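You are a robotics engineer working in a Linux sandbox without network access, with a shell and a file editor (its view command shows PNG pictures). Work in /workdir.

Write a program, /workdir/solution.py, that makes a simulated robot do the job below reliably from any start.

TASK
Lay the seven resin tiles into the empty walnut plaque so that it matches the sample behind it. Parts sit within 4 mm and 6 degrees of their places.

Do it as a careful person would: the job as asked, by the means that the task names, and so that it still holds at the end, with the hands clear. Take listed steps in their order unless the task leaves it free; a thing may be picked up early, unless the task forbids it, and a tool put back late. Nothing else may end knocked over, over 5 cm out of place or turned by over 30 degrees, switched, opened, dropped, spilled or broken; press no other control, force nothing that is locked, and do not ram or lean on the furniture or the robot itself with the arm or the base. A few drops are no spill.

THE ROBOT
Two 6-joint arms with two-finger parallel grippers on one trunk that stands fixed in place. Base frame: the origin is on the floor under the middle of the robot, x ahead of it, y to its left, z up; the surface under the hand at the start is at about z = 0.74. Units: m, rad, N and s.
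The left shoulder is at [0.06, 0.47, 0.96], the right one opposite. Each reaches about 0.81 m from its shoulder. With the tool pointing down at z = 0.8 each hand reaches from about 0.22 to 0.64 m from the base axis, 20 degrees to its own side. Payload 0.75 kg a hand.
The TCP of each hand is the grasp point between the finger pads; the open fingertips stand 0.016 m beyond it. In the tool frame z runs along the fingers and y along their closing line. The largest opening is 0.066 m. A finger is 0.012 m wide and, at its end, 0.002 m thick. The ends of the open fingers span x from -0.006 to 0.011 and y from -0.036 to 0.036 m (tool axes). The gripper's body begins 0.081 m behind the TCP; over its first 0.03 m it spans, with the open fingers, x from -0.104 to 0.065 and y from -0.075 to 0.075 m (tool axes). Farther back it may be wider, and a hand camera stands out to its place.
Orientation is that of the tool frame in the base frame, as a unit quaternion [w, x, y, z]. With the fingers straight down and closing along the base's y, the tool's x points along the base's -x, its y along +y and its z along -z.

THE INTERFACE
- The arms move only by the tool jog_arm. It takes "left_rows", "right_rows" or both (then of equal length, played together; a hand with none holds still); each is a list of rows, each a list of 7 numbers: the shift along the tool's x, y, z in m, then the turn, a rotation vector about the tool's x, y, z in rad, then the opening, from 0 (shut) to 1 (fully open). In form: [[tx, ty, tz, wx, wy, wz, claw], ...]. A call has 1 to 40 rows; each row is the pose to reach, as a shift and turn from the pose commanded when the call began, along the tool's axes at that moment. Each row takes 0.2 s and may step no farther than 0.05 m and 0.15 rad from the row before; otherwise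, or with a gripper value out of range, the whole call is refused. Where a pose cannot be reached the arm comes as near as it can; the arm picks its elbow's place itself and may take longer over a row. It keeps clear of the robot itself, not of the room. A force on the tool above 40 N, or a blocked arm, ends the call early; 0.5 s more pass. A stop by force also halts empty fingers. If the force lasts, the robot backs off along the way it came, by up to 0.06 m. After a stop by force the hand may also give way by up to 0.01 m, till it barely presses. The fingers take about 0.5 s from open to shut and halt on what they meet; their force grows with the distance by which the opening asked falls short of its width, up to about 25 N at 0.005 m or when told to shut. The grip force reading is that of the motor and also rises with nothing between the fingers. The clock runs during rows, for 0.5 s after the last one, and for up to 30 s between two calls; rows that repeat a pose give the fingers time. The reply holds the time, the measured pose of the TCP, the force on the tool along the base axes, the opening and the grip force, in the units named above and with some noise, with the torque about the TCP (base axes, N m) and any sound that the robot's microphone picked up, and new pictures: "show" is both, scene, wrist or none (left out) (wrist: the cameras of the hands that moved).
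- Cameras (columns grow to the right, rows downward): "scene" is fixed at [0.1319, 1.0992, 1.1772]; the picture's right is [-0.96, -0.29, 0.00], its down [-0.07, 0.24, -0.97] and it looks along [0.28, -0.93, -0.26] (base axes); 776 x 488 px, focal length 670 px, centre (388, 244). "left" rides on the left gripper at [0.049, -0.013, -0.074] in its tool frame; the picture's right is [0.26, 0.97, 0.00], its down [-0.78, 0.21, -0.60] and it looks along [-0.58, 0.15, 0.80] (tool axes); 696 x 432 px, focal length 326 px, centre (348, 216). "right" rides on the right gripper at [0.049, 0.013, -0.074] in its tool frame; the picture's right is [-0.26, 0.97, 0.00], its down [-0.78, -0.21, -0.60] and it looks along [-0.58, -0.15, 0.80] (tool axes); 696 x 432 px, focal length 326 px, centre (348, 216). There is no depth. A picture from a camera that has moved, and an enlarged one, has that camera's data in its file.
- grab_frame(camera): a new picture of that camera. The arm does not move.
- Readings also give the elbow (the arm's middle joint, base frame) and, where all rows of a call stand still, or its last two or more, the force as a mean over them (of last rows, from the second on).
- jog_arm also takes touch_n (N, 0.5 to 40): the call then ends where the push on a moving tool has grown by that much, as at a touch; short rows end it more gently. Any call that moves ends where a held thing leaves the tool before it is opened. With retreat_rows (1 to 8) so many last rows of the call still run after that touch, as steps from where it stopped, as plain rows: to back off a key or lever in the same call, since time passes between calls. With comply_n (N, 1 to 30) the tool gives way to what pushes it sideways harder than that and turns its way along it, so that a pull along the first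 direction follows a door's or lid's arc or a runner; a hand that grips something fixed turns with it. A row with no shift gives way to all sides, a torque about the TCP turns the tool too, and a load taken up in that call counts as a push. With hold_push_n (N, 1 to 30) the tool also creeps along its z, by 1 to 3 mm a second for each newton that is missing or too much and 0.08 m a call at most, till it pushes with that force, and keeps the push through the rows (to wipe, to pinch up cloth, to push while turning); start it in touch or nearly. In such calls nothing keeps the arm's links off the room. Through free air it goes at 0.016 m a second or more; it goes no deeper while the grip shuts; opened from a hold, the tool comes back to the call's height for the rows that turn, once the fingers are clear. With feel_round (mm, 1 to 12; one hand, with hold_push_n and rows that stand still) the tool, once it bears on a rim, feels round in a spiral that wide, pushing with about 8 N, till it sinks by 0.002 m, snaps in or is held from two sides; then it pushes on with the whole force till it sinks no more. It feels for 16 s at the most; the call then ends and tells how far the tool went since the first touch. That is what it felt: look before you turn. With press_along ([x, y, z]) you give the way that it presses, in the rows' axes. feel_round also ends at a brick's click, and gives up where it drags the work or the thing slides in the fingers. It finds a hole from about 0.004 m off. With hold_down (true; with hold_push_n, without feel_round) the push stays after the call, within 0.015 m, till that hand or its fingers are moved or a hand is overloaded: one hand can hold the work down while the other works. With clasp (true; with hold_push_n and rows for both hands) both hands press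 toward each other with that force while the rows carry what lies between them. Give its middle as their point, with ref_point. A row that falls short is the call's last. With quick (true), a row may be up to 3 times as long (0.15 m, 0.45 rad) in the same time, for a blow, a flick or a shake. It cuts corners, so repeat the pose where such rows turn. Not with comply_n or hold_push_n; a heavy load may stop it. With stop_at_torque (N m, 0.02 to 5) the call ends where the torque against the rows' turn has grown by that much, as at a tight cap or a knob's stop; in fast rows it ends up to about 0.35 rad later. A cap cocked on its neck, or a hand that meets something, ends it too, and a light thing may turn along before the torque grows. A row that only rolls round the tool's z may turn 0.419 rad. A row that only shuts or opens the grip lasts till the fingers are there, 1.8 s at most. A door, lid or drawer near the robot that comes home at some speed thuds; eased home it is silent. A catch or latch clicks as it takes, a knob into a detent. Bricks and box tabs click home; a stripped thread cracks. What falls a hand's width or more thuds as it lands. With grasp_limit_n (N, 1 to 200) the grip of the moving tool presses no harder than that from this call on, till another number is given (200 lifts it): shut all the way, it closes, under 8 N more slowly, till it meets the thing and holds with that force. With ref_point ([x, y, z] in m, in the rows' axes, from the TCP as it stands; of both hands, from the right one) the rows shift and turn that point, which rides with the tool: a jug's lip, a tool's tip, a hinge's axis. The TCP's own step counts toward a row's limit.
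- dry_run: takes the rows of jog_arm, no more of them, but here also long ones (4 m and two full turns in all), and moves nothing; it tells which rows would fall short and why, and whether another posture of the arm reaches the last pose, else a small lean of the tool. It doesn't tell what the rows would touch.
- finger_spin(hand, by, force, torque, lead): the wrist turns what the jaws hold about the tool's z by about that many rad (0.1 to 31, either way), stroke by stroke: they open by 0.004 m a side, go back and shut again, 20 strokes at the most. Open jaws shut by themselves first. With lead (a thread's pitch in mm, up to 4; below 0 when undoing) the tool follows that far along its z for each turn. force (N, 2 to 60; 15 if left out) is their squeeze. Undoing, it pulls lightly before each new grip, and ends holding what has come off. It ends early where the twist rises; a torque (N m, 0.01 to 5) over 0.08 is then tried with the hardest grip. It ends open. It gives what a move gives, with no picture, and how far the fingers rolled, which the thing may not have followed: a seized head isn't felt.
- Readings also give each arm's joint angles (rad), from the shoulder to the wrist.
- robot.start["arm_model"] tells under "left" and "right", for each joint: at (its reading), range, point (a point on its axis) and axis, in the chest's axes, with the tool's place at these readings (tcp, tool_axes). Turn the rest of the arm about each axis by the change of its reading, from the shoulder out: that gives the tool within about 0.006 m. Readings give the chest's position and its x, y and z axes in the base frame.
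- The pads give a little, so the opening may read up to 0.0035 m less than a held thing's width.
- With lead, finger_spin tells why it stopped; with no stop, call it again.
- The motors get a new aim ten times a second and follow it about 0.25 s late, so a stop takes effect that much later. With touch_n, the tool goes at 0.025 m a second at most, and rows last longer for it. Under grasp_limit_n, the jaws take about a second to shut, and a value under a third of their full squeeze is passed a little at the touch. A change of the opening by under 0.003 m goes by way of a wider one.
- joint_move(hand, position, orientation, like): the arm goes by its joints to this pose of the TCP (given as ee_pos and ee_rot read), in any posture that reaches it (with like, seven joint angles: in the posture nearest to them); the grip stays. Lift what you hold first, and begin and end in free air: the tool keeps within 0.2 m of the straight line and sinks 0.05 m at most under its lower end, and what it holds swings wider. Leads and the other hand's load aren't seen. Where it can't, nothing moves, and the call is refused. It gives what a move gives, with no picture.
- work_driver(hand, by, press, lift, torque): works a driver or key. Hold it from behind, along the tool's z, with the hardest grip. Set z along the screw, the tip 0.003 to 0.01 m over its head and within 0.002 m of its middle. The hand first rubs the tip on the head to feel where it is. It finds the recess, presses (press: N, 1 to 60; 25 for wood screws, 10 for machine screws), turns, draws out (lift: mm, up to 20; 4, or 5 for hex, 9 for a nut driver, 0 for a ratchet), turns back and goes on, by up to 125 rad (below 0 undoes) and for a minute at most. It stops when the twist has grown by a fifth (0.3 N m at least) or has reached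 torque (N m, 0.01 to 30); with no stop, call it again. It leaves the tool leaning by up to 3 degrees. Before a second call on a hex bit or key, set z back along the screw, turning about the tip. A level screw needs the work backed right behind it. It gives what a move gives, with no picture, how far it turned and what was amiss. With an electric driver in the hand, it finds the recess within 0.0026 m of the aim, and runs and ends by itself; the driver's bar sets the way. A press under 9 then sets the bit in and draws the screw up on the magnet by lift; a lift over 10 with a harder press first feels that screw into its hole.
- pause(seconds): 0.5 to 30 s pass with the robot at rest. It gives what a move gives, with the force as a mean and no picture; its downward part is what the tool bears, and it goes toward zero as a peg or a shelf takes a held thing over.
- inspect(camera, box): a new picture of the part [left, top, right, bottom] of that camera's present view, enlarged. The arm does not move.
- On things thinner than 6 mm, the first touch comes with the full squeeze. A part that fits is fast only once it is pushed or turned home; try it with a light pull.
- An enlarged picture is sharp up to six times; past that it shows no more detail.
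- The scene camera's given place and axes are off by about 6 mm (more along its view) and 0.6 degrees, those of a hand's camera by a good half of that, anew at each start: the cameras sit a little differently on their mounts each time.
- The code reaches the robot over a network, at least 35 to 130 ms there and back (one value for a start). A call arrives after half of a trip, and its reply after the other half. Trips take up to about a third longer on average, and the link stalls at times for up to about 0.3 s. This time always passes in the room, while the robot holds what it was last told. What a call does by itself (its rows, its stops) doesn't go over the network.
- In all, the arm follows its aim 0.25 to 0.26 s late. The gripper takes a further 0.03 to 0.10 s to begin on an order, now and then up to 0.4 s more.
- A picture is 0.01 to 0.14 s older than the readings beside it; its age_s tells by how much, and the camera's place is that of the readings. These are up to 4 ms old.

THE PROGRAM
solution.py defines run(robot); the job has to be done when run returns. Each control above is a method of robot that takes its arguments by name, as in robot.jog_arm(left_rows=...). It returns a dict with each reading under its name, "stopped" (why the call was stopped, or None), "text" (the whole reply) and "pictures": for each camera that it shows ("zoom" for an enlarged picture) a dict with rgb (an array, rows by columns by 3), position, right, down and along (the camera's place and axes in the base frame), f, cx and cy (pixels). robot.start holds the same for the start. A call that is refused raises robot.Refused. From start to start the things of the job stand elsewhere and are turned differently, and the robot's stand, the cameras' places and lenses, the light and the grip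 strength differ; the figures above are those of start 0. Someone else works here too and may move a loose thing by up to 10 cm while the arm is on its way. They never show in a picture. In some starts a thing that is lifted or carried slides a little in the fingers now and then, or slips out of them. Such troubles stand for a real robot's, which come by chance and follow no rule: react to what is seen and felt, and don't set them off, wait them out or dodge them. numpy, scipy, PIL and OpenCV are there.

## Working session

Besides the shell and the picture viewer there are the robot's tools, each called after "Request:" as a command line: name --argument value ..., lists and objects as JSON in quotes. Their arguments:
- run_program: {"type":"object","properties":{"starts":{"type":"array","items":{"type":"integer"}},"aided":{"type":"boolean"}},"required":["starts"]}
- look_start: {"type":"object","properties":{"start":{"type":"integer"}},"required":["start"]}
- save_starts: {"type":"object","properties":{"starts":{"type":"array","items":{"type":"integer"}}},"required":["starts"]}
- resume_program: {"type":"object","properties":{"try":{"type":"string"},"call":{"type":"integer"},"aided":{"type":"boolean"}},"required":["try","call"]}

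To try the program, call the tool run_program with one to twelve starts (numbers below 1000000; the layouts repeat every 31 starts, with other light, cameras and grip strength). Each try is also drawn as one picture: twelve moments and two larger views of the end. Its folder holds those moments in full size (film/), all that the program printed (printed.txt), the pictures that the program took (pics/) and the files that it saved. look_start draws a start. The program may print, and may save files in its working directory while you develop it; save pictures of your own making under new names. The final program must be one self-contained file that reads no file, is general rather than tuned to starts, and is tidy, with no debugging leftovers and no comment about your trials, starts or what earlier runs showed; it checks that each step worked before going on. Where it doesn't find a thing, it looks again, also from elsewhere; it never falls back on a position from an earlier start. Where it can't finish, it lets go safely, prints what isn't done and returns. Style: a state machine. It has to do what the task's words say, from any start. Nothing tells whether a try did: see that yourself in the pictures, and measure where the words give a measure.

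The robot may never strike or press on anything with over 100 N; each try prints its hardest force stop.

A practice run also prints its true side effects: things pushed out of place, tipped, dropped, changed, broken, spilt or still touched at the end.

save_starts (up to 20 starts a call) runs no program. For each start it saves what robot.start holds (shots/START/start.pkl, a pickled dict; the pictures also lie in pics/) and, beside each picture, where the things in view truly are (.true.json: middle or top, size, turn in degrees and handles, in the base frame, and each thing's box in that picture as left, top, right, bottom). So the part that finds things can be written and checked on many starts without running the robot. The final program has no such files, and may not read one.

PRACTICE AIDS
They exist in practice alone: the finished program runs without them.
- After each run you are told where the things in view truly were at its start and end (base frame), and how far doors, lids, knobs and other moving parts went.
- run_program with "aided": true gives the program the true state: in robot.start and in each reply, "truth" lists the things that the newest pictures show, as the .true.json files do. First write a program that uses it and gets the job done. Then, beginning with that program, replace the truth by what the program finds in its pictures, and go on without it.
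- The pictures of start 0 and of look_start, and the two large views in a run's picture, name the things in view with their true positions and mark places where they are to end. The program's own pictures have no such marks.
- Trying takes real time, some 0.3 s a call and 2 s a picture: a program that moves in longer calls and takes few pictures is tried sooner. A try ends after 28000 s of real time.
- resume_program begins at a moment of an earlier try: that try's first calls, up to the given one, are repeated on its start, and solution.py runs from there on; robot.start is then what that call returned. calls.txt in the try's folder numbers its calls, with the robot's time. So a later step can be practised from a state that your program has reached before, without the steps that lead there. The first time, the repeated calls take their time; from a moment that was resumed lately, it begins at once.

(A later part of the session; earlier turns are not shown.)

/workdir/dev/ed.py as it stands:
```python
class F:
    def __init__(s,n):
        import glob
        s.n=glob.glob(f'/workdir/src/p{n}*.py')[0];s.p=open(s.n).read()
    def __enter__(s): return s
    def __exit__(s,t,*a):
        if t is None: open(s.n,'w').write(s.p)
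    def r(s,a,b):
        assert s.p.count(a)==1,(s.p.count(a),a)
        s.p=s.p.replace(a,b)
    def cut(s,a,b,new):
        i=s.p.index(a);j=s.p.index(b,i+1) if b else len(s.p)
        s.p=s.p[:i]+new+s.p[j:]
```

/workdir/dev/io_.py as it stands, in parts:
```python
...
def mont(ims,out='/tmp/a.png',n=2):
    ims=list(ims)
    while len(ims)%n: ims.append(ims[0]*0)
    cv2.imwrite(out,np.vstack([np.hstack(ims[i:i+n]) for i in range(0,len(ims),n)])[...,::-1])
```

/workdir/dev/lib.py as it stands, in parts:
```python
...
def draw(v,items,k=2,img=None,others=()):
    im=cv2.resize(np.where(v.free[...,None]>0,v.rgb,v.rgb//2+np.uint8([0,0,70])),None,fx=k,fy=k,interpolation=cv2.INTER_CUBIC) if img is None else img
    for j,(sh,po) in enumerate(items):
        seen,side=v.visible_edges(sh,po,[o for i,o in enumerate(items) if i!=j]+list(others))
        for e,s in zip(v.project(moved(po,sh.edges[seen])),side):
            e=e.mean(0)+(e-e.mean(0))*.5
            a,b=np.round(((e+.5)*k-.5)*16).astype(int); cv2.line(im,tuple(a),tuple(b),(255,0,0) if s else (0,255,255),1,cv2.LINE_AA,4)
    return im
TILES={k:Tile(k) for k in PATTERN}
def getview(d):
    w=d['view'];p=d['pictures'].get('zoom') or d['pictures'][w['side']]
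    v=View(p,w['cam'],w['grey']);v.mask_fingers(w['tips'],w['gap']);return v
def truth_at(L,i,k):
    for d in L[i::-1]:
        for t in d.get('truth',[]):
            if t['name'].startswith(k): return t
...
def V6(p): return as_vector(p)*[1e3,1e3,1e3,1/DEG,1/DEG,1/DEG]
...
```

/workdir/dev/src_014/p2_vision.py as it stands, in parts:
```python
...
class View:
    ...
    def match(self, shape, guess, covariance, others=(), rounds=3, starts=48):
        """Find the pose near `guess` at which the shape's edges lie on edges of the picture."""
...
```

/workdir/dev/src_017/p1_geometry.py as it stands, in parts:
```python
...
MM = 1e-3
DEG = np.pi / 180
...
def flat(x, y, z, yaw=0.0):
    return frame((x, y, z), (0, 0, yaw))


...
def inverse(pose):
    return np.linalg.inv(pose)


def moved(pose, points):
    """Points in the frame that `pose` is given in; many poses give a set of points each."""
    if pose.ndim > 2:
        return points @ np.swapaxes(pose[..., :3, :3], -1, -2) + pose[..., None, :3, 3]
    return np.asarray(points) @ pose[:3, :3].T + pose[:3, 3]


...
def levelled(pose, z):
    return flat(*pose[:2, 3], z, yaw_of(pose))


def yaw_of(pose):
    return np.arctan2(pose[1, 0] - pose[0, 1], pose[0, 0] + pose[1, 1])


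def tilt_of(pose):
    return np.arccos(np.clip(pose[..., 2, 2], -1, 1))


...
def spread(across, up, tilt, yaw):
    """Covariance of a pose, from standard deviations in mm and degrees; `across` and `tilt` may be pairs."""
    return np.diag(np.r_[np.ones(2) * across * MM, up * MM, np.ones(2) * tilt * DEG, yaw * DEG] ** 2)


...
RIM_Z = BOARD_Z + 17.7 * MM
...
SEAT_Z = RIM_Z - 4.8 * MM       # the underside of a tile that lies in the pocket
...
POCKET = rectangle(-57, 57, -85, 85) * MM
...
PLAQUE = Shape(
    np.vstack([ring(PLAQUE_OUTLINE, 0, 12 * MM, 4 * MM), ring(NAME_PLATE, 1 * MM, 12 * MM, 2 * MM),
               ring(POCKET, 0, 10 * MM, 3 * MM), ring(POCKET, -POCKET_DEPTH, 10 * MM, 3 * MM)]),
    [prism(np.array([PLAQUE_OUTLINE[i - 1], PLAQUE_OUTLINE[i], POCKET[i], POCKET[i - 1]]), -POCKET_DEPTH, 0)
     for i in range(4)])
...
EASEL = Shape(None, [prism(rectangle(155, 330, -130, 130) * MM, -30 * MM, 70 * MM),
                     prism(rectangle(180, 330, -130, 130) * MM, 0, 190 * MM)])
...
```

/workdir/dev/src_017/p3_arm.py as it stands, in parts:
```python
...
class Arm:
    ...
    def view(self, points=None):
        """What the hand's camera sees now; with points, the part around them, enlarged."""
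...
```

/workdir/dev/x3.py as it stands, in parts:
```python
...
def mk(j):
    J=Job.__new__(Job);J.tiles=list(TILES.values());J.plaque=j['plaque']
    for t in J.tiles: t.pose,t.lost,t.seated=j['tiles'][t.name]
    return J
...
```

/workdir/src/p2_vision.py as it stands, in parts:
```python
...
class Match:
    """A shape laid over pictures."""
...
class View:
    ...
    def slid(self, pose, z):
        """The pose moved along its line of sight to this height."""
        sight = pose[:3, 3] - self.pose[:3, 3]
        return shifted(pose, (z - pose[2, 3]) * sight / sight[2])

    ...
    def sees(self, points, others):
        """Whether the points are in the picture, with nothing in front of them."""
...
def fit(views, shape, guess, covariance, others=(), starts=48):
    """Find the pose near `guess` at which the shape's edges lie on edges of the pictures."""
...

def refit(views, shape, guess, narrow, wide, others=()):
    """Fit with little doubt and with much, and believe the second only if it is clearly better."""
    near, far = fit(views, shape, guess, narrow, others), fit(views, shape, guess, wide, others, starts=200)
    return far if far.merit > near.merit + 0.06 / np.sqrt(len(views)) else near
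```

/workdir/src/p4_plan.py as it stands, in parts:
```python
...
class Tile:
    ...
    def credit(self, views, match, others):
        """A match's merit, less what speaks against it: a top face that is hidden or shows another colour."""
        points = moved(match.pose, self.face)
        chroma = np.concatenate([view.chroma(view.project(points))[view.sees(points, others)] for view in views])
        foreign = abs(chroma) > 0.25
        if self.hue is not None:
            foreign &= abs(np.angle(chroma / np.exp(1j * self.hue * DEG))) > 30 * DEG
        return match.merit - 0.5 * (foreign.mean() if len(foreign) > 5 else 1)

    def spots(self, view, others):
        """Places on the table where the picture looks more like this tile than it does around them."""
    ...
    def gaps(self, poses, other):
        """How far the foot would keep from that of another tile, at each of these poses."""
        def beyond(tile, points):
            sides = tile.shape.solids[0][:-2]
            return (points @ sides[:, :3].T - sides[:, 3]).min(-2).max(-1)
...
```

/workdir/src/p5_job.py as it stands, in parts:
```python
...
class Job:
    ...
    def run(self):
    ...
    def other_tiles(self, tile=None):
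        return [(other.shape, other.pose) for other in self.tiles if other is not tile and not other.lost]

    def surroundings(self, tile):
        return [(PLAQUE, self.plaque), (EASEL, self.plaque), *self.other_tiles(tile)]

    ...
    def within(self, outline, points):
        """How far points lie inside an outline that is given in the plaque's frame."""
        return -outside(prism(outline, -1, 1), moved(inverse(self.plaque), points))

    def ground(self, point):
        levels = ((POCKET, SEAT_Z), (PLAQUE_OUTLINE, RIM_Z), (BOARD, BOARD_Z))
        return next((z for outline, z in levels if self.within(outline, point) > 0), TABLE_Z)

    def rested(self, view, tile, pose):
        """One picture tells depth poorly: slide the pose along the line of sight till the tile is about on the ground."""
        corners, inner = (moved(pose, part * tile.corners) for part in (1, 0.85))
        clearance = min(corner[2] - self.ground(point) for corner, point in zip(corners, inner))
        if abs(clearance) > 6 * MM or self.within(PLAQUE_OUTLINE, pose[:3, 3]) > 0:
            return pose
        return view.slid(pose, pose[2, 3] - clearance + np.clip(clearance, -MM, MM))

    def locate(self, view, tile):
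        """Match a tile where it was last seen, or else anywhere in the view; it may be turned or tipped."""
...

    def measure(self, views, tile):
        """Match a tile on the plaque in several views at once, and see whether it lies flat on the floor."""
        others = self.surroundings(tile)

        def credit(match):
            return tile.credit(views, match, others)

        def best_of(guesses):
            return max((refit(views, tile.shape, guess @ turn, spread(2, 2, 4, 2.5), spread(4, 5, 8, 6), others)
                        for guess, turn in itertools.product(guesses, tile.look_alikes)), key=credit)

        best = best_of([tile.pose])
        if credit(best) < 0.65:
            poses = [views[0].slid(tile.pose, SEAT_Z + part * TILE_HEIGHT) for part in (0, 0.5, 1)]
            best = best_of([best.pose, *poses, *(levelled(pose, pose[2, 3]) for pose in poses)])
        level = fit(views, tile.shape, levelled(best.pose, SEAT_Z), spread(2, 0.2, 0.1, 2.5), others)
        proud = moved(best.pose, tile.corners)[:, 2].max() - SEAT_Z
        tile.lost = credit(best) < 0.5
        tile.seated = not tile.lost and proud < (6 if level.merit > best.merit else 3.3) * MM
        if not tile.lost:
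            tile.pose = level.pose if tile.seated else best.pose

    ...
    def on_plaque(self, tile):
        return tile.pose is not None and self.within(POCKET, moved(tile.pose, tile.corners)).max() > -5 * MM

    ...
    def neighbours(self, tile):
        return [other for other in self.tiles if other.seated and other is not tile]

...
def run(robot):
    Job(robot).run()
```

```bash
cd /workdir/dev; python - <<'E'
from ed import F
with F(4) as f:
    f.r('''                          beyond(self, moved(inverse(poses) @ other.pose, other.corners)))
''','''                          beyond(self, moved(inverse(poses) @ other.pose, other.corners)))

    def overlaps(self, pose, tiles):
        return any(self.gaps(pose, other) < -12 * MM for other in tiles)
''')
with F(5) as f:
    f.r('''any(tile.gaps(tile.pose, other) < -15 * MM for other in loose)''','''tile.overlaps(tile.pose, loose)''')
    f.cut('''        proud = moved(best.pose''','''        if not tile.lost:
            tile.pose = level''','''        sunk = moved(best.pose, tile.corners)[:, 2].max() < SEAT_Z + (6 if level.merit > best.merit else 3.3) * MM
        tile.lost = credit(best) < 0.5 or sunk and tile.overlaps(level.pose, self.neighbours(tile))
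        tile.seated = sunk and not tile.lost
''')
E
cat > x5.py <<'E'
from x3 import *
def terr(L,i,J,t,pose):
    c=truth_at(L,i,'empty')['centre'];tr=truth_at(L,i,t.name);f=t.corners
    mid=moved(inverse(J.plaque)@pose,(f.max(0)+f.min(0))/2+(0,0,.009))
    dy=(yaw_of(inverse(J.plaque)@pose)/DEG-90-tr['yaw']+180)%360-180
    if t.name=='white': dy=(dy+60)%120-60
    return np.round([np.linalg.norm(mid[:2]-(np.array(tr['centre'])-c)[:2])*1e3,(mid[2]+RIM_Z-tr['centre'][2])*1e3,dy,tilt_of(pose)/DEG-tr['tilt'],tr['tilt']],1)
def one(run):
    L=rec(run);rows=[]
    js=[(d['i'],j) for d in L for j in d.get('job',[])]
    for (i,j),(i2,j2) in zip(js,js[1:]):
        if j['state'] not in('approach','withdraw') or j2['state']=='recover' or 'view' not in L[i2]: continue
        J=mk(j2);t=TILES[j['tile']];old=None if t.lost else terr(L,i2,J,t,t.pose)
        J=mk(j)
        if J.on_plaque(t): continue
        m=J.locate(getview(L[i2]),t)
        rows.append((run[-12:],i2,j['state'],t.name,m and terr(L,i2,J,t,m.pose),old,m and round(m.merit,2)))
    return rows
if __name__=='__main__':
    rows=sum(Pool(2).map(one,sorted(glob.glob('/workdir/runs/'+sys.argv[1])),1),[])
    for k in (4,5):
        a=np.array([r[k] for r in rows if r[k] is not None]);print(len(a),len(rows),np.percentile(abs(a),[50,90,99,100],axis=0).T[:4].tolist())
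    def bad(e): return e is None or e[0]>9 or abs(e[1])>2.5 or abs(e[2])>4 or abs(e[3])>4
    for r in rows:
        if bad(r[4]) or bad(r[5]): print(*r)
E
time python x5.py '01[56]_*'
```

```text
473 476 [[1.0, 2.0, 3.2279999999999975, 14.7], [0.6, 1.0, 2.5559999999999947, 18.6], [0.2, 0.5800000000000011, 1.4559999999999944, 159.2], [0.1, 0.5, 3.483999999999992, 7.3]]
475 476 [[1.0, 2.1, 4.75799999999997, 15.6], [0.6, 1.7, 5.455999999999994, 18.4], [0.2, 0.6, 1.5559999999999945, 158.3], [0.2, 1.2, 3.3259999999999987, 10.7]]
015_start100 223 approach purple [ 0.8 -1.   0.2  0.1  0. ] [ 1.4 -3.5  0.2  0.1  0. ] 0.56
015_start102 110 withdraw teal [ 1.   2.1 -0.2  7.3  0. ] [ 2.1 -7.3 -0.5  0.4  0. ] 0.61
015_start102 310 approach purple [ 0.6 -0.9  0.3  0.1  0. ] [ 1.1 -3.6  0.3  0.2  0. ] 0.59
015_start103 114 withdraw teal [  7.2 -16.8  -0.1   1.4   0. ] [  7.2 -16.6  -0.1   1.2   0. ] 0.65
015_start103 248 approach purple [ 1.9  2.7 -1.6  5.8  0. ] [ 1.2 -0.1 -0.3  2.8  0. ] 0.77
015_start107 279 withdraw white [ 0.6 -1.  -0.3  0.   0. ] [ 1.1 -2.6 -0.3  0.2  0. ] 0.75
015_start110 77 approach orange [1.  2.3 1.2 4.9 0. ] [1.6 0.6 1.2 4.9 0. ] 0.72
/015_start98 223 approach purple [ 0.9 -0.9  0.3  0.2  0. ] [ 1.  -3.5  0.3  0.2  0. ] 0.61
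/015_start98 298 withdraw white [ 1.6 -0.9 -0.1  0.3  0. ] [ 2.1 -2.6 -0.1  0.3  0. ] 0.69
016_start111 169 withdraw teal [  8.5 -18.6  -0.3   0.8   0. ] [  8.5 -18.4  -0.4   1.    0. ] 0.67
016_start111 344 approach purple [ 1.9 -0.2 -0.1  1.9  0. ] [ 2.2 -4.2 -0.1  1.8  0. ] 0.61
016_start111 354 approach purple [ 2.  -1.  -0.2  0.   0. ] [ 2.1 -5.2  0.1  1.8  0. ] 0.53
016_start111 361 withdraw purple [ 1.8 -1.  -0.5  0.1  0. ] [ 1.9 -5.  -0.3  1.8  0. ] 0.57
016_start113 44 approach blue [  14.7   -1.  -159.2    0.     0. ] [  7.5  -4.  -90.1   0.1   0. ] 0.54
016_start113 210 approach green [ 2.1  1.1 -0.2  0.2  0. ] [ 2.5  2.6 -0.2  0.2  0. ] 0.57
016_start113 217 withdraw green None None None
016_start114 339 approach purple [ 2.5 -1.  -0.3  0.1  0. ] [ 3.7 -5.3 -0.3  0.1  0. ] 0.56
016_start114 346 withdraw purple [ 2.5 -1.   0.1  0.1  0. ] [ 3.9 -5.9  0.1  0.1  0. ] 0.55
016_start114 361 approach purple [ 1.1 -1.   0.5  0.1  0. ] [ 1.7 -3.5 -0.2  1.8  0. ] 0.69
016_start115 89 approach orange [ 0.8 -3.8  0.1  5.6  0. ] [ 0.8 -3.8  0.1  5.6  0. ] 0.7
016_start115 91 approach orange [ 0.4 -0.3 -0.3  0.4  0. ] [  3.1 -12.3   0.2  10.7   0. ] 0.75
016_start118 364 withdraw white [1.9 0.1 0.2 2.9 0. ] [ 1.6 -2.7  0.2  2.6  0. ] 0.8
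016_start119 209 approach pink None [ 1.3  0.7 -0.4  0.   0. ] None
016_start120 47 approach blue [ 12.   -4.9 158.3   3.4   0. ] [ 12.   -4.9 158.3   3.4   0. ] 0.68
016_start120 355 withdraw purple [ 2.4 -0.5 -0.2  2.5  0. ] [ 2.  -3.1 -0.2  2.5  0. ] 0.65
016_start120 356 approach purple None [ 2.3 -1.7 -0.   2.3  0. ] None
016_start121 340 withdraw white [ 0.7 -1.   0.3  0.   0. ] [ 1.2 -2.6  0.2  0.2  0. ] 0.73
016_start123 305 approach white [2.4 1.  0.  0.  0. ] [15.6  1.7  2.   0.5  0. ] 0.84
real	0m36.696s
user	1m8.357s
sys	0m0.411s
```

```bash
cd /workdir/dev; cat > x6.py <<'E'
from x3 import *
ims=[]
for a in sys.argv[1:]:
    run,I=a.split(':');L=rec(run);I=int(I)
    js=[(d['i'],j) for d in L for j in d.get('job',[])]
    for (i,j),(i2,j2) in zip(js,js[1:]):
        if j['state'] in('approach','withdraw') and i2==I: break
    J=mk(j2);t=TILES[j['tile']];old=t.pose;J=mk(j);v=getview(L[I]);o=J.surroundings(t)
    m=J.locate(v,t);q=fit([v],t.shape,old,spread(1,1,.4,1),o)
    print(a,m and (m.merit,m.pieces,t.credit([v],m,o)),q.merit,q.pieces,t.credit([v],q,o),v.sees(moved(old,t.face),o).sum(),V6(inverse(t.pose)@old))
    ims.append(draw(v,[(t.shape,m.pose if m else old)],1,others=o))
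mont(ims)
E
python x6.py 016_start119:209 016_start120:356 016_start113:44 016_start120:47 015_start103:114 015_start102:110
```

```text
016_start119:209 None 0.7313692799466017 21 0.23136927994660172 5 [-41.71  67.39   3.05   0.08  -0.2   -1.14]
016_start120:356 None 0.5136921745843032 43 0.5136921745843032 36 [-0.27 -0.19  1.39  0.24  0.04  0.2 ]
016_start113:44 (np.float64(0.5405191059862754), 16, np.float64(0.5405191059862754)) 0.6114575378774987 15 0.11145753787749868 4 [ 28.01 -94.69 -10.26  -0.08   0.08 -81.58]
016_start120:47 (np.float64(0.6809191092906189), 12, np.float64(0.6809191092906189)) 0.48294542016047437 6 0.48294542016047437 6 [-56.86 -20.76   9.25   9.    22.64 158.76]
015_start103:114 (np.float64(0.6533196937065032), 56, np.float64(0.6533196937065032)) 0.6522983732969843 56 0.6522983732969843 36 [ -4.29   3.22 -17.25   0.48  -0.93   0.22]
015_start102:110 (np.float64(0.606265028301602), 50, np.float64(0.606265028301602)) 0.4885420713839684 51 0.4885420713839684 36 [-1.12 -0.36 -6.86  0.06 -0.17 -0.1 ]
```

View /tmp/a.png

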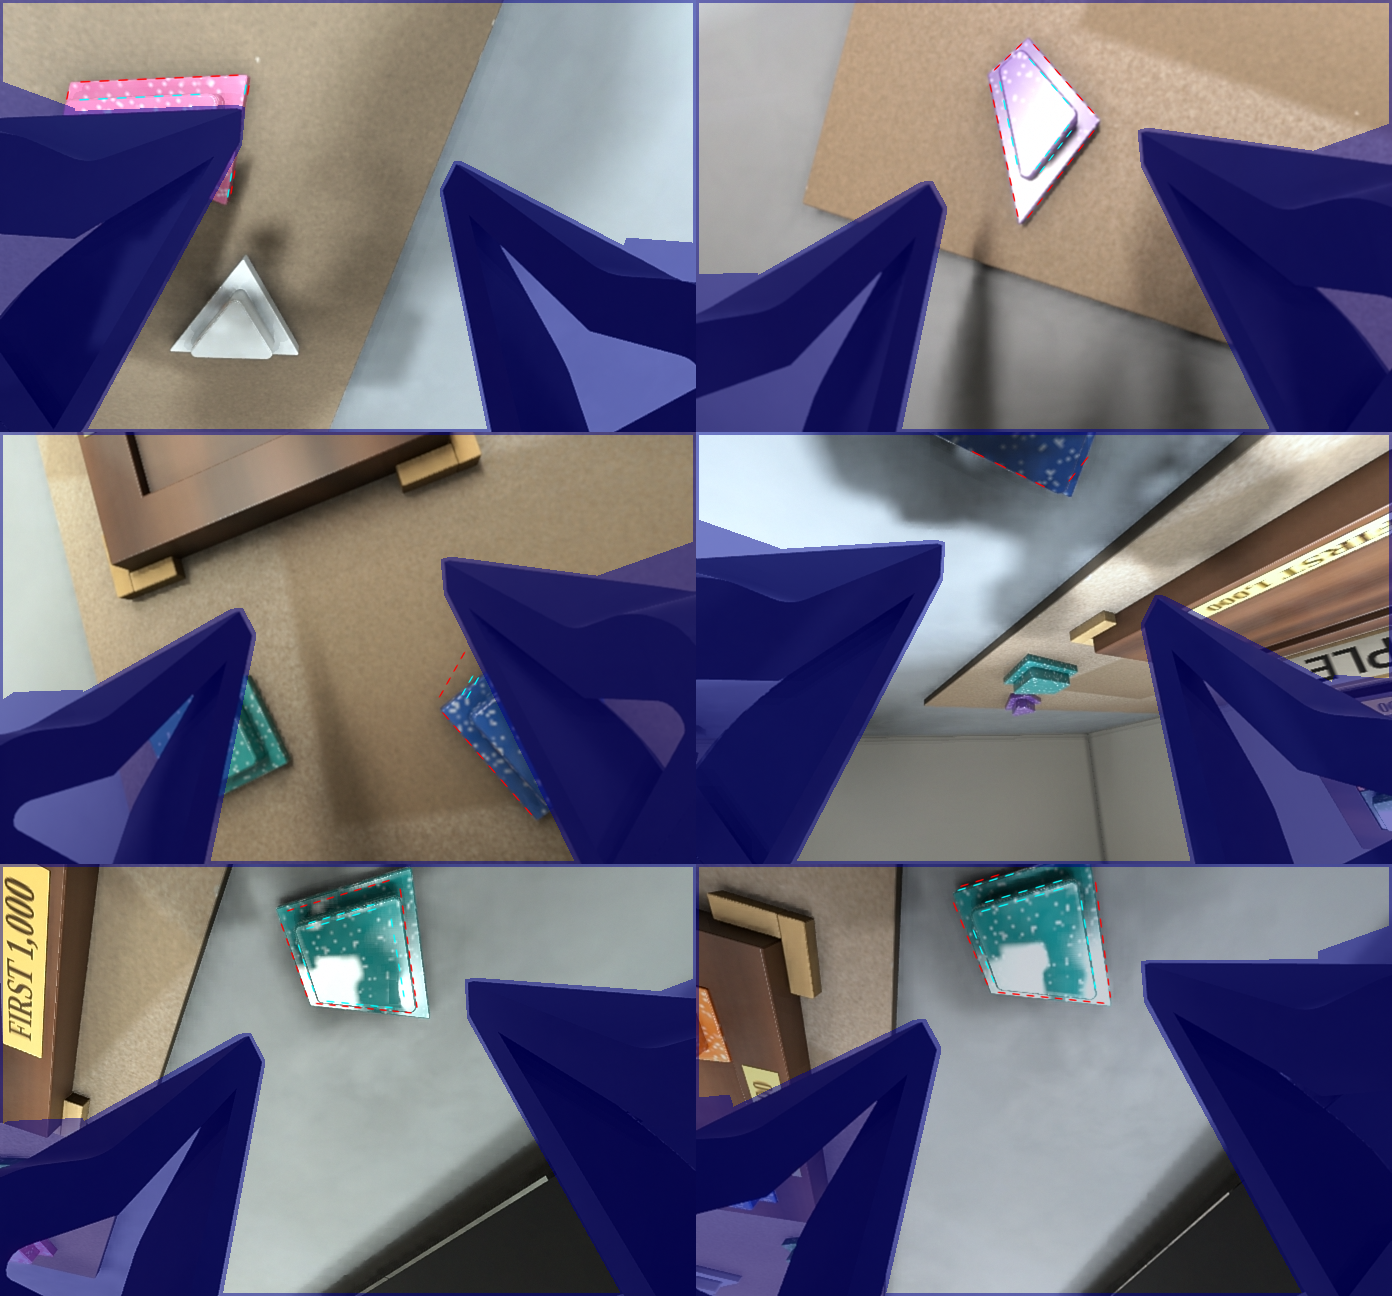

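```bash
cd /workdir/dev; python - <<'E'
from ed import F
with F(4) as f:
    f.r('''if len(foreign) > 5 else 1)''','''if len(foreign) > len(points) / 3 else 1)''')
with F(2) as f:
    f.cut('def refit(',None,'''def refit(views, shape, guess, narrow, wide, others=(), rate=lambda match: match.merit):
    """Fit with little doubt and with much, and believe the second only if it rates clearly better."""
    near, far = fit(views, shape, guess, narrow, others), fit(views, shape, guess, wide, others, starts=200)
    return far if rate(far) > rate(near) + 0.06 / np.sqrt(len(views)) else near
''')
with F(5) as f:
    f.cut('''    def rested(''','''    def measure(''','''    def clearance(self, tile, pose):
        """The height of the tile's lowest corner over the ground."""
        corners, inner = (moved(pose, part * tile.corners) for part in (1, 0.85))
        return min(corner[2] - self.ground(point) for corner, point in zip(corners, inner))

    def locate(self, view, tile):
        """Match a tile where it was last seen, or else anywhere in the view; it may be turned or tipped."""
        others = self.surroundings(tile)

        def credit(match):
            tipped, sunken = tilt_of(match.pose) > 2 * DEG, self.clearance(tile, match.pose) < -5 * MM
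            among_many_edges = self.within(POCKET, match.pose[:3, 3]) > 0
            return tile.credit([view], match, others) - 0.05 * tipped - 0.1 * sunken - 0.06 * among_many_edges

        def best_of(guesses):
            return max((refit([view], tile.shape, guess, spread(4, 3, 0.4, 4), spread(5, 6, 9, 8), others, credit)
                        for guess in guesses), key=credit, default=Match(np.eye(4)))

        guesses = [] if tile.pose is None else [tile.pose @ turn for turn in tile.look_alikes]
        best = best_of([levelled(pose, pose[2, 3]) if tilt_of(pose) < 4 * DEG else pose for pose in guesses])
        if credit(best) < 0.68:
            matches = [fit([view], tile.shape, flat(*spot[:2], self.ground(spot), yaw), spread(6, 3, 1, 10), others)
                       for spot in tile.spots(view, [(EASEL, self.plaque)]) for yaw in np.arange(0, 360, 24) * DEG]
            matches.sort(key=credit, reverse=True)
            anew = best_of([levelled(match.pose, match.pose[2, 3]) for match in matches[:4]])
            best = anew if credit(anew) > credit(best) + 0.02 else best
        if credit(best) < 0.5:
            return None
        # One picture tells depth poorly, so a tile that is about on the ground is taken to be on it.
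        clearance = self.clearance(tile, best.pose)
        if abs(clearance) < 6 * MM:
            best.pose = view.slid(best.pose, best.pose[2, 3] - clearance + np.clip(clearance, -MM, MM))
        return best

''')
E
time python x5.py '01[56]_*'
```

```text
469 476 [[1.0, 2.0, 3.0, 17.2], [0.5, 1.0, 1.2, 18.8], [0.2, 0.5199999999999989, 1.0639999999999987, 2.6], [0.1, 0.4, 2.1, 4.9]]
475 476 [[1.0, 2.1, 4.75799999999997, 15.6], [0.6, 1.7, 5.455999999999994, 18.4], [0.2, 0.6, 1.5559999999999945, 158.3], [0.2, 1.2, 3.3259999999999987, 10.7]]
015_start100 223 approach purple [ 0.7 -1.   0.2  0.1  0. ] [ 1.4 -3.5  0.2  0.1  0. ] 0.57
015_start102 110 withdraw teal [ 0.7 -0.9  0.   0.2  0. ] [ 2.1 -7.3 -0.5  0.4  0. ] 0.53
015_start102 310 approach purple [ 0.6 -0.9  0.3  0.1  0. ] [ 1.1 -3.6  0.3  0.2  0. ] 0.59
015_start103 114 withdraw teal [ 1.5 -0.9  0.1  0.3  0. ] [  7.2 -16.6  -0.1   1.2   0. ] 0.56
015_start107 279 withdraw white [ 0.6 -1.  -0.3  0.   0. ] [ 1.1 -2.6 -0.3  0.2  0. ] 0.75
015_start108 237 approach white [17.2 -0.5 -2.2  0.1  0. ] [ 2.  -0.7 -0.4  0.2  0. ] 0.82
015_start110 77 approach orange [1.  2.3 1.2 4.9 0. ] [1.6 0.6 1.2 4.9 0. ] 0.72
/015_start98 223 approach purple [ 0.9 -0.9  0.3  0.1  0. ] [ 1.  -3.5  0.3  0.2  0. ] 0.62
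/015_start98 298 withdraw white [ 1.6 -0.9 -0.1  0.2  0. ] [ 2.1 -2.6 -0.1  0.3  0. ] 0.69
016_start111 169 withdraw teal [  8.5 -18.8  -0.4   0.9   0. ] [  8.5 -18.4  -0.4   1.    0. ] 0.69
016_start111 344 approach purple [ 1.9 -0.3 -0.1  1.8  0. ] [ 2.2 -4.2 -0.1  1.8  0. ] 0.62
016_start111 354 approach purple None [ 2.1 -5.2  0.1  1.8  0. ] None
016_start111 361 withdraw purple [ 1.8 -1.  -0.5  0.   0. ] [ 1.9 -5.  -0.3  1.8  0. ] 0.58
016_start113 44 approach blue None [  7.5  -4.  -90.1   0.1   0. ] None
016_start113 210 approach green [ 2.1  1.1 -0.2  0.2  0. ] [ 2.5  2.6 -0.2  0.2  0. ] 0.58
016_start113 217 withdraw green None None None
016_start114 339 approach purple None [ 3.7 -5.3 -0.3  0.1  0. ] None
016_start114 346 withdraw purple None [ 3.9 -5.9  0.1  0.1  0. ] None
016_start114 361 approach purple [ 1.1 -1.   0.5  0.1  0. ] [ 1.7 -3.5 -0.2  1.8  0. ] 0.69
016_start115 89 approach orange [ 0.4 -0.8 -0.3  0.3  0. ] [ 0.8 -3.8  0.1  5.6  0. ] 0.63
016_start115 91 approach orange [ 0.4 -0.2 -0.3  0.4  0. ] [  3.1 -12.3   0.2  10.7   0. ] 0.75
016_start118 364 withdraw white [2.2 0.7 0.2 0.1 0. ] [ 1.6 -2.7  0.2  2.6  0. ] 0.7
016_start119 209 approach pink None [ 1.3  0.7 -0.4  0.   0. ] None
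016_start120 47 approach blue None [ 12.   -4.9 158.3   3.4   0. ] None
016_start120 355 withdraw purple [ 2.4 -0.5 -0.2  2.5  0. ] [ 2.  -3.1 -0.2  2.5  0. ] 0.65
016_start121 340 withdraw white [ 0.7 -1.   0.3  0.   0. ] [ 1.2 -2.6  0.2  0.2  0. ] 0.73
016_start123 305 approach white [2.4 1.  0.  0.  0. ] [15.6  1.7  2.   0.5  0. ] 0.84
real	0m41.234s
user	1m20.020s
sys	0m0.183s
```

```bash
cd /workdir/dev; python x6.py 016_start111:354 016_start114:339 016_start111:169 015_start108:237
```

```text
016_start111:354 None 0.5763002004861545 43 0.5763002004861545 36 [ 0.53  2.29 -4.09 -0.23  1.78 -0.21]
016_start114:339 None 0.5552498184941461 44 0.5552498184941461 36 [ 2.31 -1.01 -5.27 -0.04 -0.14 -0.26]
016_start111:169 (np.float64(0.6858492883534889), 51, np.float64(0.6858492883534889)) 0.6716301234114209 56 0.6716301234114209 36 [ -6.33   4.5  -18.98  -1.46  -0.46  -0.04]
015_start108:237 (np.float64(0.8214104402701604), 24, np.float64(0.8214104402701604)) 0.8187183981316907 25 0.8187183981316907 27 [-0.26 -2.68 -0.42 -0.11  0.07  0.08]
```

View /tmp/a.png

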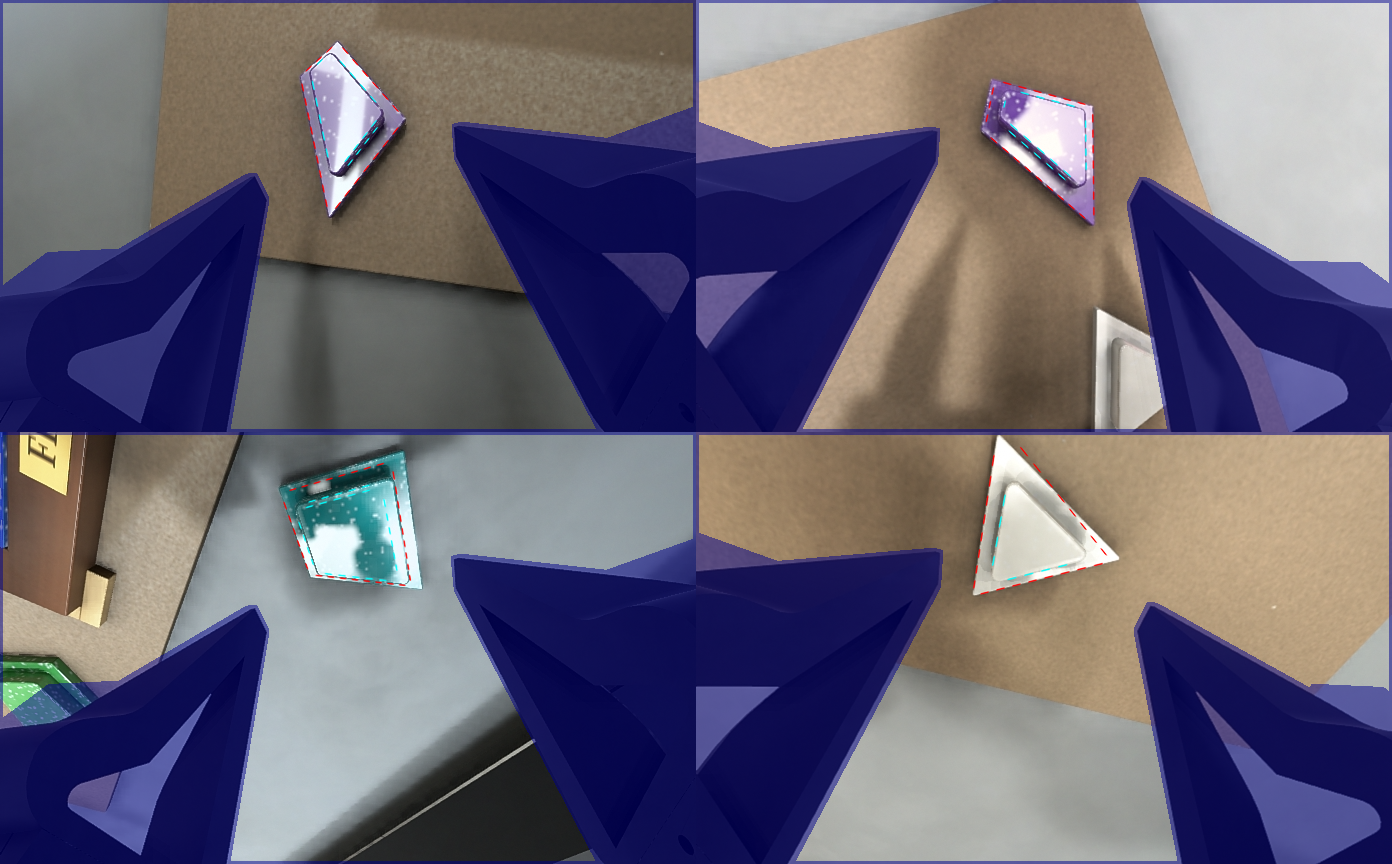

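```bash
cd /workdir/dev; cat > x7.py <<'E'
from x3 import *
def one(run):
    L=rec(run);rows=[];t=TILES['white']
    js=[(d['i'],j) for d in L for j in d.get('job',[])]
    for (i,j),(i2,j2) in zip(js,js[1:]):
        if j2['state']=='recover' or 'view' not in L[i2] or j2['tiles']['white'][1]: continue
        J=mk(j2);o=J.surroundings(t);tr=truth_at(L,i2,'white')
        if j['state']=='inspect' and J.on_plaque(t):
            vs=[d for d in L[i:i2+1] if 'view' in d]
            if len(vs)<5: continue
            views=[getview(d) for d in (vs[-5],vs[-3],vs[-1])]
            for view in views:
                seen = fit([view], PLAQUE, J.plaque, spread(1, 0.5, 0.25, 0.3), J.other_tiles(), starts=100)
                view.pose = J.plaque @ inverse(seen.pose) @ view.pose
            ms=[refit(views,t.shape,t.pose@u,spread(2, 2, 4, 2.5), spread(4, 5, 8, 6),o) for u in t.look_alikes]
        elif (j['state'] in('approach','withdraw') and j['tile']=='white' or j['state']=='search' and j['tiles']['white'][1]) and not J.on_plaque(t):
            views=[getview(L[i2])]
            ms=[fit(views,t.shape,levelled(t.pose,t.pose[2,3])@u,spread(4,3,.4,4),o) for u in t.look_alikes]
        else: continue
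        e=[abs((yaw_of(inverse(J.plaque)@m.pose)/DEG-90-tr['yaw']+180)%360-180) for m in ms];k=np.argmin(e)
        if max(m.merit for m in ms)<.4: continue
        rows.append((j['state'],run[-12:],i2,ms[k].merit,ms[k].merit-max(m.merit for q,m in enumerate(ms) if q!=k),ms[k].pieces,k))
    return rows
if __name__=='__main__':
    rows=sum(Pool(2).map(one,sorted(glob.glob('/workdir/runs/'+sys.argv[1])),1),[])
    for s in 'search approach withdraw inspect'.split():
        print(s,np.sort([r[4] for r in rows if r[0]==s]),np.mean([r[5] for r in rows if r[0]==s]),'was wrong',sum(r[6]>0 for r in rows if r[0]==s))
E
time python x7.py '01[56]_*'
```

```text
search [-0.01 -0.01  0.01  0.06  0.08  0.1   0.11  0.12  0.12  0.14  0.14  0.16] 36.5 was wrong 4
approach [-0.07 -0.02 -0.    0.02  0.03  0.06  0.11  0.11  0.11  0.12  0.14  0.15  0.16  0.16  0.17  0.17  0.18  0.18  0.18  0.18  0.18  0.18  0.18  0.18  0.19  0.19  0.19  0.19  0.19  0.19  0.19  0.19  0.19
  0.19  0.2   0.2   0.2   0.2   0.21  0.21  0.21  0.21  0.21  0.21  0.21  0.21  0.21  0.21  0.21  0.21  0.21  0.21  0.22  0.22  0.22  0.22  0.22  0.23  0.26  0.28] 40.333333333333336 was wrong 1
withdraw [0.01 0.04 0.12 0.13 0.14 0.15 0.15 0.16 0.16 0.17 0.17 0.18 0.18 0.18 0.18 0.2 ] 43.3125 was wrong 0
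inspect [0.06 0.08 0.08 0.09 0.09 0.09 0.11 0.11 0.12 0.13 0.13 0.14 0.14 0.14 0.14 0.14 0.14 0.16 0.16 0.16 0.17 0.18 0.19 0.2  0.2  0.2  0.23 0.24] 105.42857142857143 was wrong 0
real	0m9.577s
user	0m17.144s
sys	0m0.269s
```

```bash
cd /workdir/dev; python - <<'E'
from ed import F
with F(5) as f:
    f.cut('''            tipped, sunken = tilt_of''','''        def best_of(guesses):''','''            oddities = ((0.05, tilt_of(match.pose) > 2 * DEG),
                        (0.1, self.clearance(tile, match.pose) < -7 * MM),
                        (0.06, self.within(POCKET, match.pose[:3, 3]) > 0),
                        (0.08, not tile.lost and abs(yaw_of(inverse(tile.pose) @ match.pose)) > 60 * DEG))
            return tile.credit([view], match, others) - sum(cost for cost, applies in oddities if applies)

''')
    f.r("if abs(clearance) < 6 * MM","if abs(clearance) < 7 * MM")
E
time python x5.py '01[56]_*' | grep -v "\[ *[0-9.]* *-\?[01]\.[0-9 ]* .*\] \[" ; cat > x8.py <<'E'
from x5 import *
def one(run):
    L=rec(run);rows=[]
    js=[(d['i'],j) for d in L for j in d.get('job',[])]
    for (i,j),(i2,j2) in zip(js,js[1:]):
        if j['state']!='search': continue
        J=mk(j2);old={t.name:None if t.lost else terr(L,i2,J,t,t.pose) for t in J.tiles}
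        J=mk(j);merits={t:0 for t in J.tiles if t.lost};n=0
        for d in L[i+1:i2+1]:
            if 'view' not in d: continue
            v=getview(d);n+=1
            for t in merits:
                m=J.locate(v,t)
                if m and m.merit>merits[t]: t.pose,t.lost,merits[t]=m.pose,False,m.merit
            if all(merits.values()): break
        for t in merits: rows.append((run[-12:],i2,n,t.name,None if t.lost else terr(L,i2,J,t,t.pose),old[t.name],round(merits[t],2),truth_at(L,i2,t.name)['centre']))
    return rows
if __name__=='__main__':
    rows=sum(Pool(2).map(one,sorted(glob.glob('/workdir/runs/'+sys.argv[1])),1),[])
    for k in (4,5):
        a=np.array([r[k] for r in rows if r[k] is not None]);print(len(a),len(rows),np.percentile(abs(a),[50,90,99,100],axis=0).T[:4].round(1).tolist())
    def bad(e): return e is None or e[0]>18 or abs(e[1])>8 or abs(e[2])>8 or abs(e[3])>8
    for r in rows:
        if bad(r[4]) or bad(r[5]): print(*r)
E
time python x8.py '01[56]_*'
```

```text
472 476 [[1.0, 2.0900000000000034, 3.0580000000000043, 19.6], [0.6, 1.0, 1.129000000000002, 18.8], [0.2, 0.5, 1.0, 2.5], [0.1, 0.4, 2.1, 4.9]]
475 476 [[1.0, 2.1, 4.75799999999997, 15.6], [0.6, 1.7, 5.455999999999994, 18.4], [0.2, 0.6, 1.5559999999999945, 158.3], [0.2, 1.2, 3.3259999999999987, 10.7]]
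016_start111 169 withdraw teal [  8.5 -18.8  -0.4   0.9   0. ] [  8.5 -18.4  -0.4   1.    0. ] 0.69
016_start113 44 approach blue None [  7.5  -4.  -90.1   0.1   0. ] None
016_start113 217 withdraw green None None None
016_start119 209 approach pink None [ 1.3  0.7 -0.4  0.   0. ] None
016_start120 47 approach blue None [ 12.   -4.9 158.3   3.4   0. ] None
265 282 [[0.9, 2.4, 19.7, 100.2], [0.9, 1.2, 19.1, 30.4], [0.2, 1.0, 112.5, 154.2], [0.1, 1.1, 19.1, 161.0]]
282 282 [[1.4, 7.3, 25.9, 99.9], [1.5, 8.2, 20.6, 23.8], [0.3, 2.6, 122.8, 179.6], [0.1, 4.3, 107.7, 159.4]]
015_start100 154 1 green [  5.8  -0.1 -94.6   0.    0. ] [ 2.5  3.1 -0.4  0.   0. ] 0.53 [0.459, 0.179, 0.758]
015_start102 30 3 teal [ 1.2 -1.  -0.4  0.   0. ] [ 4.5 -9.5 -0.9  3.5  0. ] 0.77 [0.468, -0.205, 0.758]
015_start107 30 3 purple None [1.6 2.2 0.4 0.  0. ] 0 [0.49, -0.347, 0.758]
015_start108 30 3 purple None [ 3.6 -3.4 -1.5  0.1  0. ] 0 [0.497, -0.395, 0.758]
/015_start95 30 3 purple None [ 6.4 -5.5 93.8  0.   0. ] 0 [0.526, -0.379, 0.758]
/015_start96 31 4 purple [ 1.9 -1.2  0.5 -2.5 16. ] [  8.8 -10.5   1.   -1.8  16. ] 0.72 [0.531, -0.396, 0.754]
/015_start98 30 3 teal [ 1.4 -1.  -0.1  0.   0. ] [ 4.2 -8.3 -0.6  3.1  0. ] 0.74 [0.468, -0.205, 0.758]
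/015_start99 30 3 white [0.4 0.7 0.1 0.1 0. ] [10.5 -8.5  1.7  0.2  0. ] 0.87 [0.598, 0.283, 0.758]
016_start111 42 1 blue [2.2 5.9 0.  9.4 0. ] [ 5.  -9.5 -0.2  2.5  0. ] 0.66 [0.586, -0.204, 0.758]
016_start111 58 1 blue None [10.4 -8.2 -0.   0.   0. ] 0 [0.552, -0.101, 0.777]
016_start111 452 1 white [ 1.2 -1.  -0.1  0.1  0. ] [20.4 -8.7 -3.6 13.3  0. ] 0.74 [0.347, 0.047, 0.749]
016_start112 30 3 teal [ 1.3 -1.  -0.1  0.1  0. ] [  6.4 -11.5  -2.9  11.4   0. ] 0.74 [0.468, -0.155, 0.758]
016_start112 30 3 purple None [ 5.  -2.1  1.7  7.9  0. ] 0 [0.504, -0.309, 0.758]
016_start112 144 1 teal [ 2.4 -2.7 -0.7 -1.3 15. ] [ 6.2 -8.2 -0.7 -1.3 15. ] 0.76 [0.409, -0.033, 0.759]
016_start113 30 3 purple [  16.6    1.  -151.9    0.1    0. ] [ 0.5  1.1 -0.2  0.1  0. ] 0.52 [0.503, -0.34, 0.758]
016_start113 227 4 green None [2.3 4.5 0.  0.  0. ] 0 [0.249, 0.235, 0.749]
016_start113 293 1 pink [ 1.5 -0.9 -0.6  0.2  0. ] [  6.5 -12.7  -1.4   4.6   0. ] 0.67 [0.455, 0.309, 0.758]
016_start113 319 1 pink [  6.4 -10.9   1.  -24.8  25. ] [  6.2  -9.8   0.7 -19.6  25. ] 0.6 [0.47, 0.13, 0.768]
016_start114 30 3 teal [ 1.5 -1.  -0.2  0.   0. ] [  7.3 -12.5  -2.9  10.8   0. ] 0.69 [0.468, -0.155, 0.758]
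016_start114 30 3 purple [ 1.1 -0.9 -0.4  0.1  0. ] [ 4.4 -8.1 -0.5  0.2  0. ] 0.67 [0.503, -0.27, 0.758]
016_start114 80 1 orange [ 1.3 -0.9  0.4  0.2  0. ] [ 7.  -6.1  3.  11.8  0. ] 0.62 [0.57, 0.246, 0.758]
016_start114 213 1 green [ 3.2 -5.   1.4 -8.9  9. ] [ 1.8 -6.  -0.6  6.1  9. ] 0.61 [0.368, 0.069, 0.753]
016_start115 86 4 orange None [  4.6  -1.3 105.7   0.    0. ] 0 [0.345, -0.061, 0.749]
016_start115 137 1 teal [  5.  -10.4   4.2 -13.9  14. ] [  5.3 -10.9   4.3 -13.9  14. ] 0.63 [0.509, -0.072, 0.781]
016_start115 290 1 purple [ 12.6 -17.1   1.8   0.    0. ] [ 11.8 -16.1   1.7   0.    0. ] 0.65 [0.547, -0.105, 0.789]
016_start115 336 1 purple [  12.9   -9.    30.1 -102.6  121. ] [  11.7  -15.8   28.6 -119.9  121. ] 0.64 [0.567, -0.062, 0.784]
016_start115 361 1 purple [ 100.2   -7.1   26.3 -161.   161. ] [  11.1   -3.9 -122.  -152.5  161. ] 0.59 [0.587, -0.063, 0.777]
016_start115 390 16 purple None [  99.9   -5.9   26.7 -159.4  161. ] 0 [0.587, -0.063, 0.777]
016_start115 830 6 pink None [  13.9   -5.8 -109.8  -13.7   20. ] 0 [0.559, -0.056, 0.78]
016_start115 863 1 pink None [  9.1 -10.2  -2.7  -2.3  19. ] 0 [0.565, -0.055, 0.78]
016_start115 878 1 pink [  4.6  -7.3  -2.9 -15.9  16. ] [ 8.1 -6.9 -2.  -8.1 16. ] 0.62 [0.537, -0.062, 0.778]
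016_start115 904 16 purple None [   8.7    0.4  103.1 -104.9  121. ] 0 [0.644, -0.025, 0.757]
016_start116 30 3 purple [ 12.3  -0.3 130.4   0.    0. ] [ 1.3  0.3 -0.3  0.   0. ] 0.55 [0.519, -0.386, 0.758]
016_start116 134 1 green [ 0.1 -1.  -1.9  0.1  0. ] [   9.7    1.1 -162.7   21.2    0. ] 0.63 [0.433, 0.105, 0.758]
016_start116 290 1 white [ 1.2 -1.  -0.2  0.1  0. ] [ 22.9 -14.4  -2.6  16.7   0. ] 0.75 [0.344, -0.143, 0.749]
016_start116 302 1 white [1.8 1.  0.7 0.  0. ] [14.9 -7.5 -3.9 22.8  0. ] 0.7 [0.343, -0.145, 0.749]
016_start117 107 2 orange [ 3.4 -3.2 -2.9 -4.9  5. ] [  8.6 -14.1  -3.3  -3.4   5. ] 0.65 [0.505, -0.062, 0.774]
016_start118 31 3 pink [ 0.6 -0.8  0.4  0.3  0. ] [ 2.8 -0.3 -0.1 13.4  0. ] 0.68 [0.473, 0.296, 0.758]
016_start118 120 4 orange None [70.9 23.8 65.4 -7.   7. ] 0 [0.371, -0.002, 0.753]
016_start118 344 1 white [ 19.1   4.9  -6.3 -11.9  25. ] [ 18.6   3.9  -6.3 -11.9  25. ] 0.77 [0.418, -0.01, 0.762]
016_start118 382 4 white None [ 22.3 -22.5   4.1   0.    0. ] 0 [0.495, 0.0, 0.789]
016_start118 409 11 white [ 38.1 -19.1   0.5   0.    0. ] [ 17.9 -18.7   3.7   0.    0. ] 0.6 [0.495, 0.0, 0.789]
016_start118 414 1 white [ 17.7 -19.1  -0.1   0.    0. ] [ 18.9 -20.6  -0.1   0.    0. ] 0.63 [0.495, 0.0, 0.789]
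016_start118 419 1 white None [  4.7 -20.7   3.8   3.8   0. ] 0 [0.495, 0.0, 0.789]
016_start118 424 1 white None [ 3.7 -4.3 -3.6  6.1  0. ] 0 [0.495, 0.0, 0.789]
016_start119 220 1 pink [ 0.3 -0.9 -0.3  0.1  0. ] [ 3.  -8.2  0.1  4.2  0. ] 0.71 [0.476, 0.217, 0.758]
016_start119 231 1 pink [ 11.6 -16.6  -0.5   3.9   0. ] [ 13.1 -20.2  -0.3   0.2   0. ] 0.79 [0.496, 0.099, 0.789]
016_start120 30 3 purple [ 0.6 -0.9 -0.8  0.2  0. ] [ 3.5 -8.8 -1.5  4.3  0. ] 0.68 [0.503, -0.32, 0.758]
016_start120 30 3 white [ 0.5 -0.  -0.1  1.9  0. ] [ 16.5 -17.3  -2.6   9.8   0. ] 0.7 [0.598, 0.283, 0.758]
016_start120 43 1 blue [ 1.5  3.   1.6 -7.7  8. ] [ 2.7 -1.2 -3.6  9.9  8. ] 0.54 [0.377, -0.067, 0.754]
016_start120 68 1 blue [ 14.3 -30.4  -1.3  -3.6  23. ] [ 0.2 -2.  -1.2 -3.7 23. ] 0.67 [0.414, 0.024, 0.763]
016_start120 252 1 pink [  19.1  -19.1 -102.5    0.     0. ] [  18.   -18.8 -107.4    0.     0. ] 0.61 [0.499, 0.048, 0.789]
016_start120 257 1 blue None [  38.7   10.1 -179.6    1.9    0. ] 0 [0.508, 0.046, 0.771]
016_start120 394 1 purple [ 1.7 -0.8  1.3  0.1  0. ] [ 4.3 -5.2  2.9 10.   0. ] 0.67 [0.559, -0.014, 0.771]
016_start120 464 12 white [  7.5 -14.3  -1.    0.    0. ] [ 12.1 -20.1   0.1   0.    0. ] 0.56 [0.488, 0.007, 0.789]
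016_start120 477 7 white [19.4  3.5  1.3  8.   0. ] [19.5  3.5  1.4  8.1  0. ] 0.71 [0.488, 0.007, 0.789]
016_start121 31 3 purple [ 20.1   0.3 154.2   0.    0. ] [ 0.2 -1.6 -0.1  0.1  0. ] 0.5 [0.487, -0.35, 0.758]
016_start123 30 3 purple None [ 18.5   1.2 126.2   0.    0. ] 0 [0.489, -0.451, 0.758]
real	0m44.023s
user	1m25.057s
sys	0m0.354s

real	2m0.383s
user	3m56.307s
sys	0m0.348s
```

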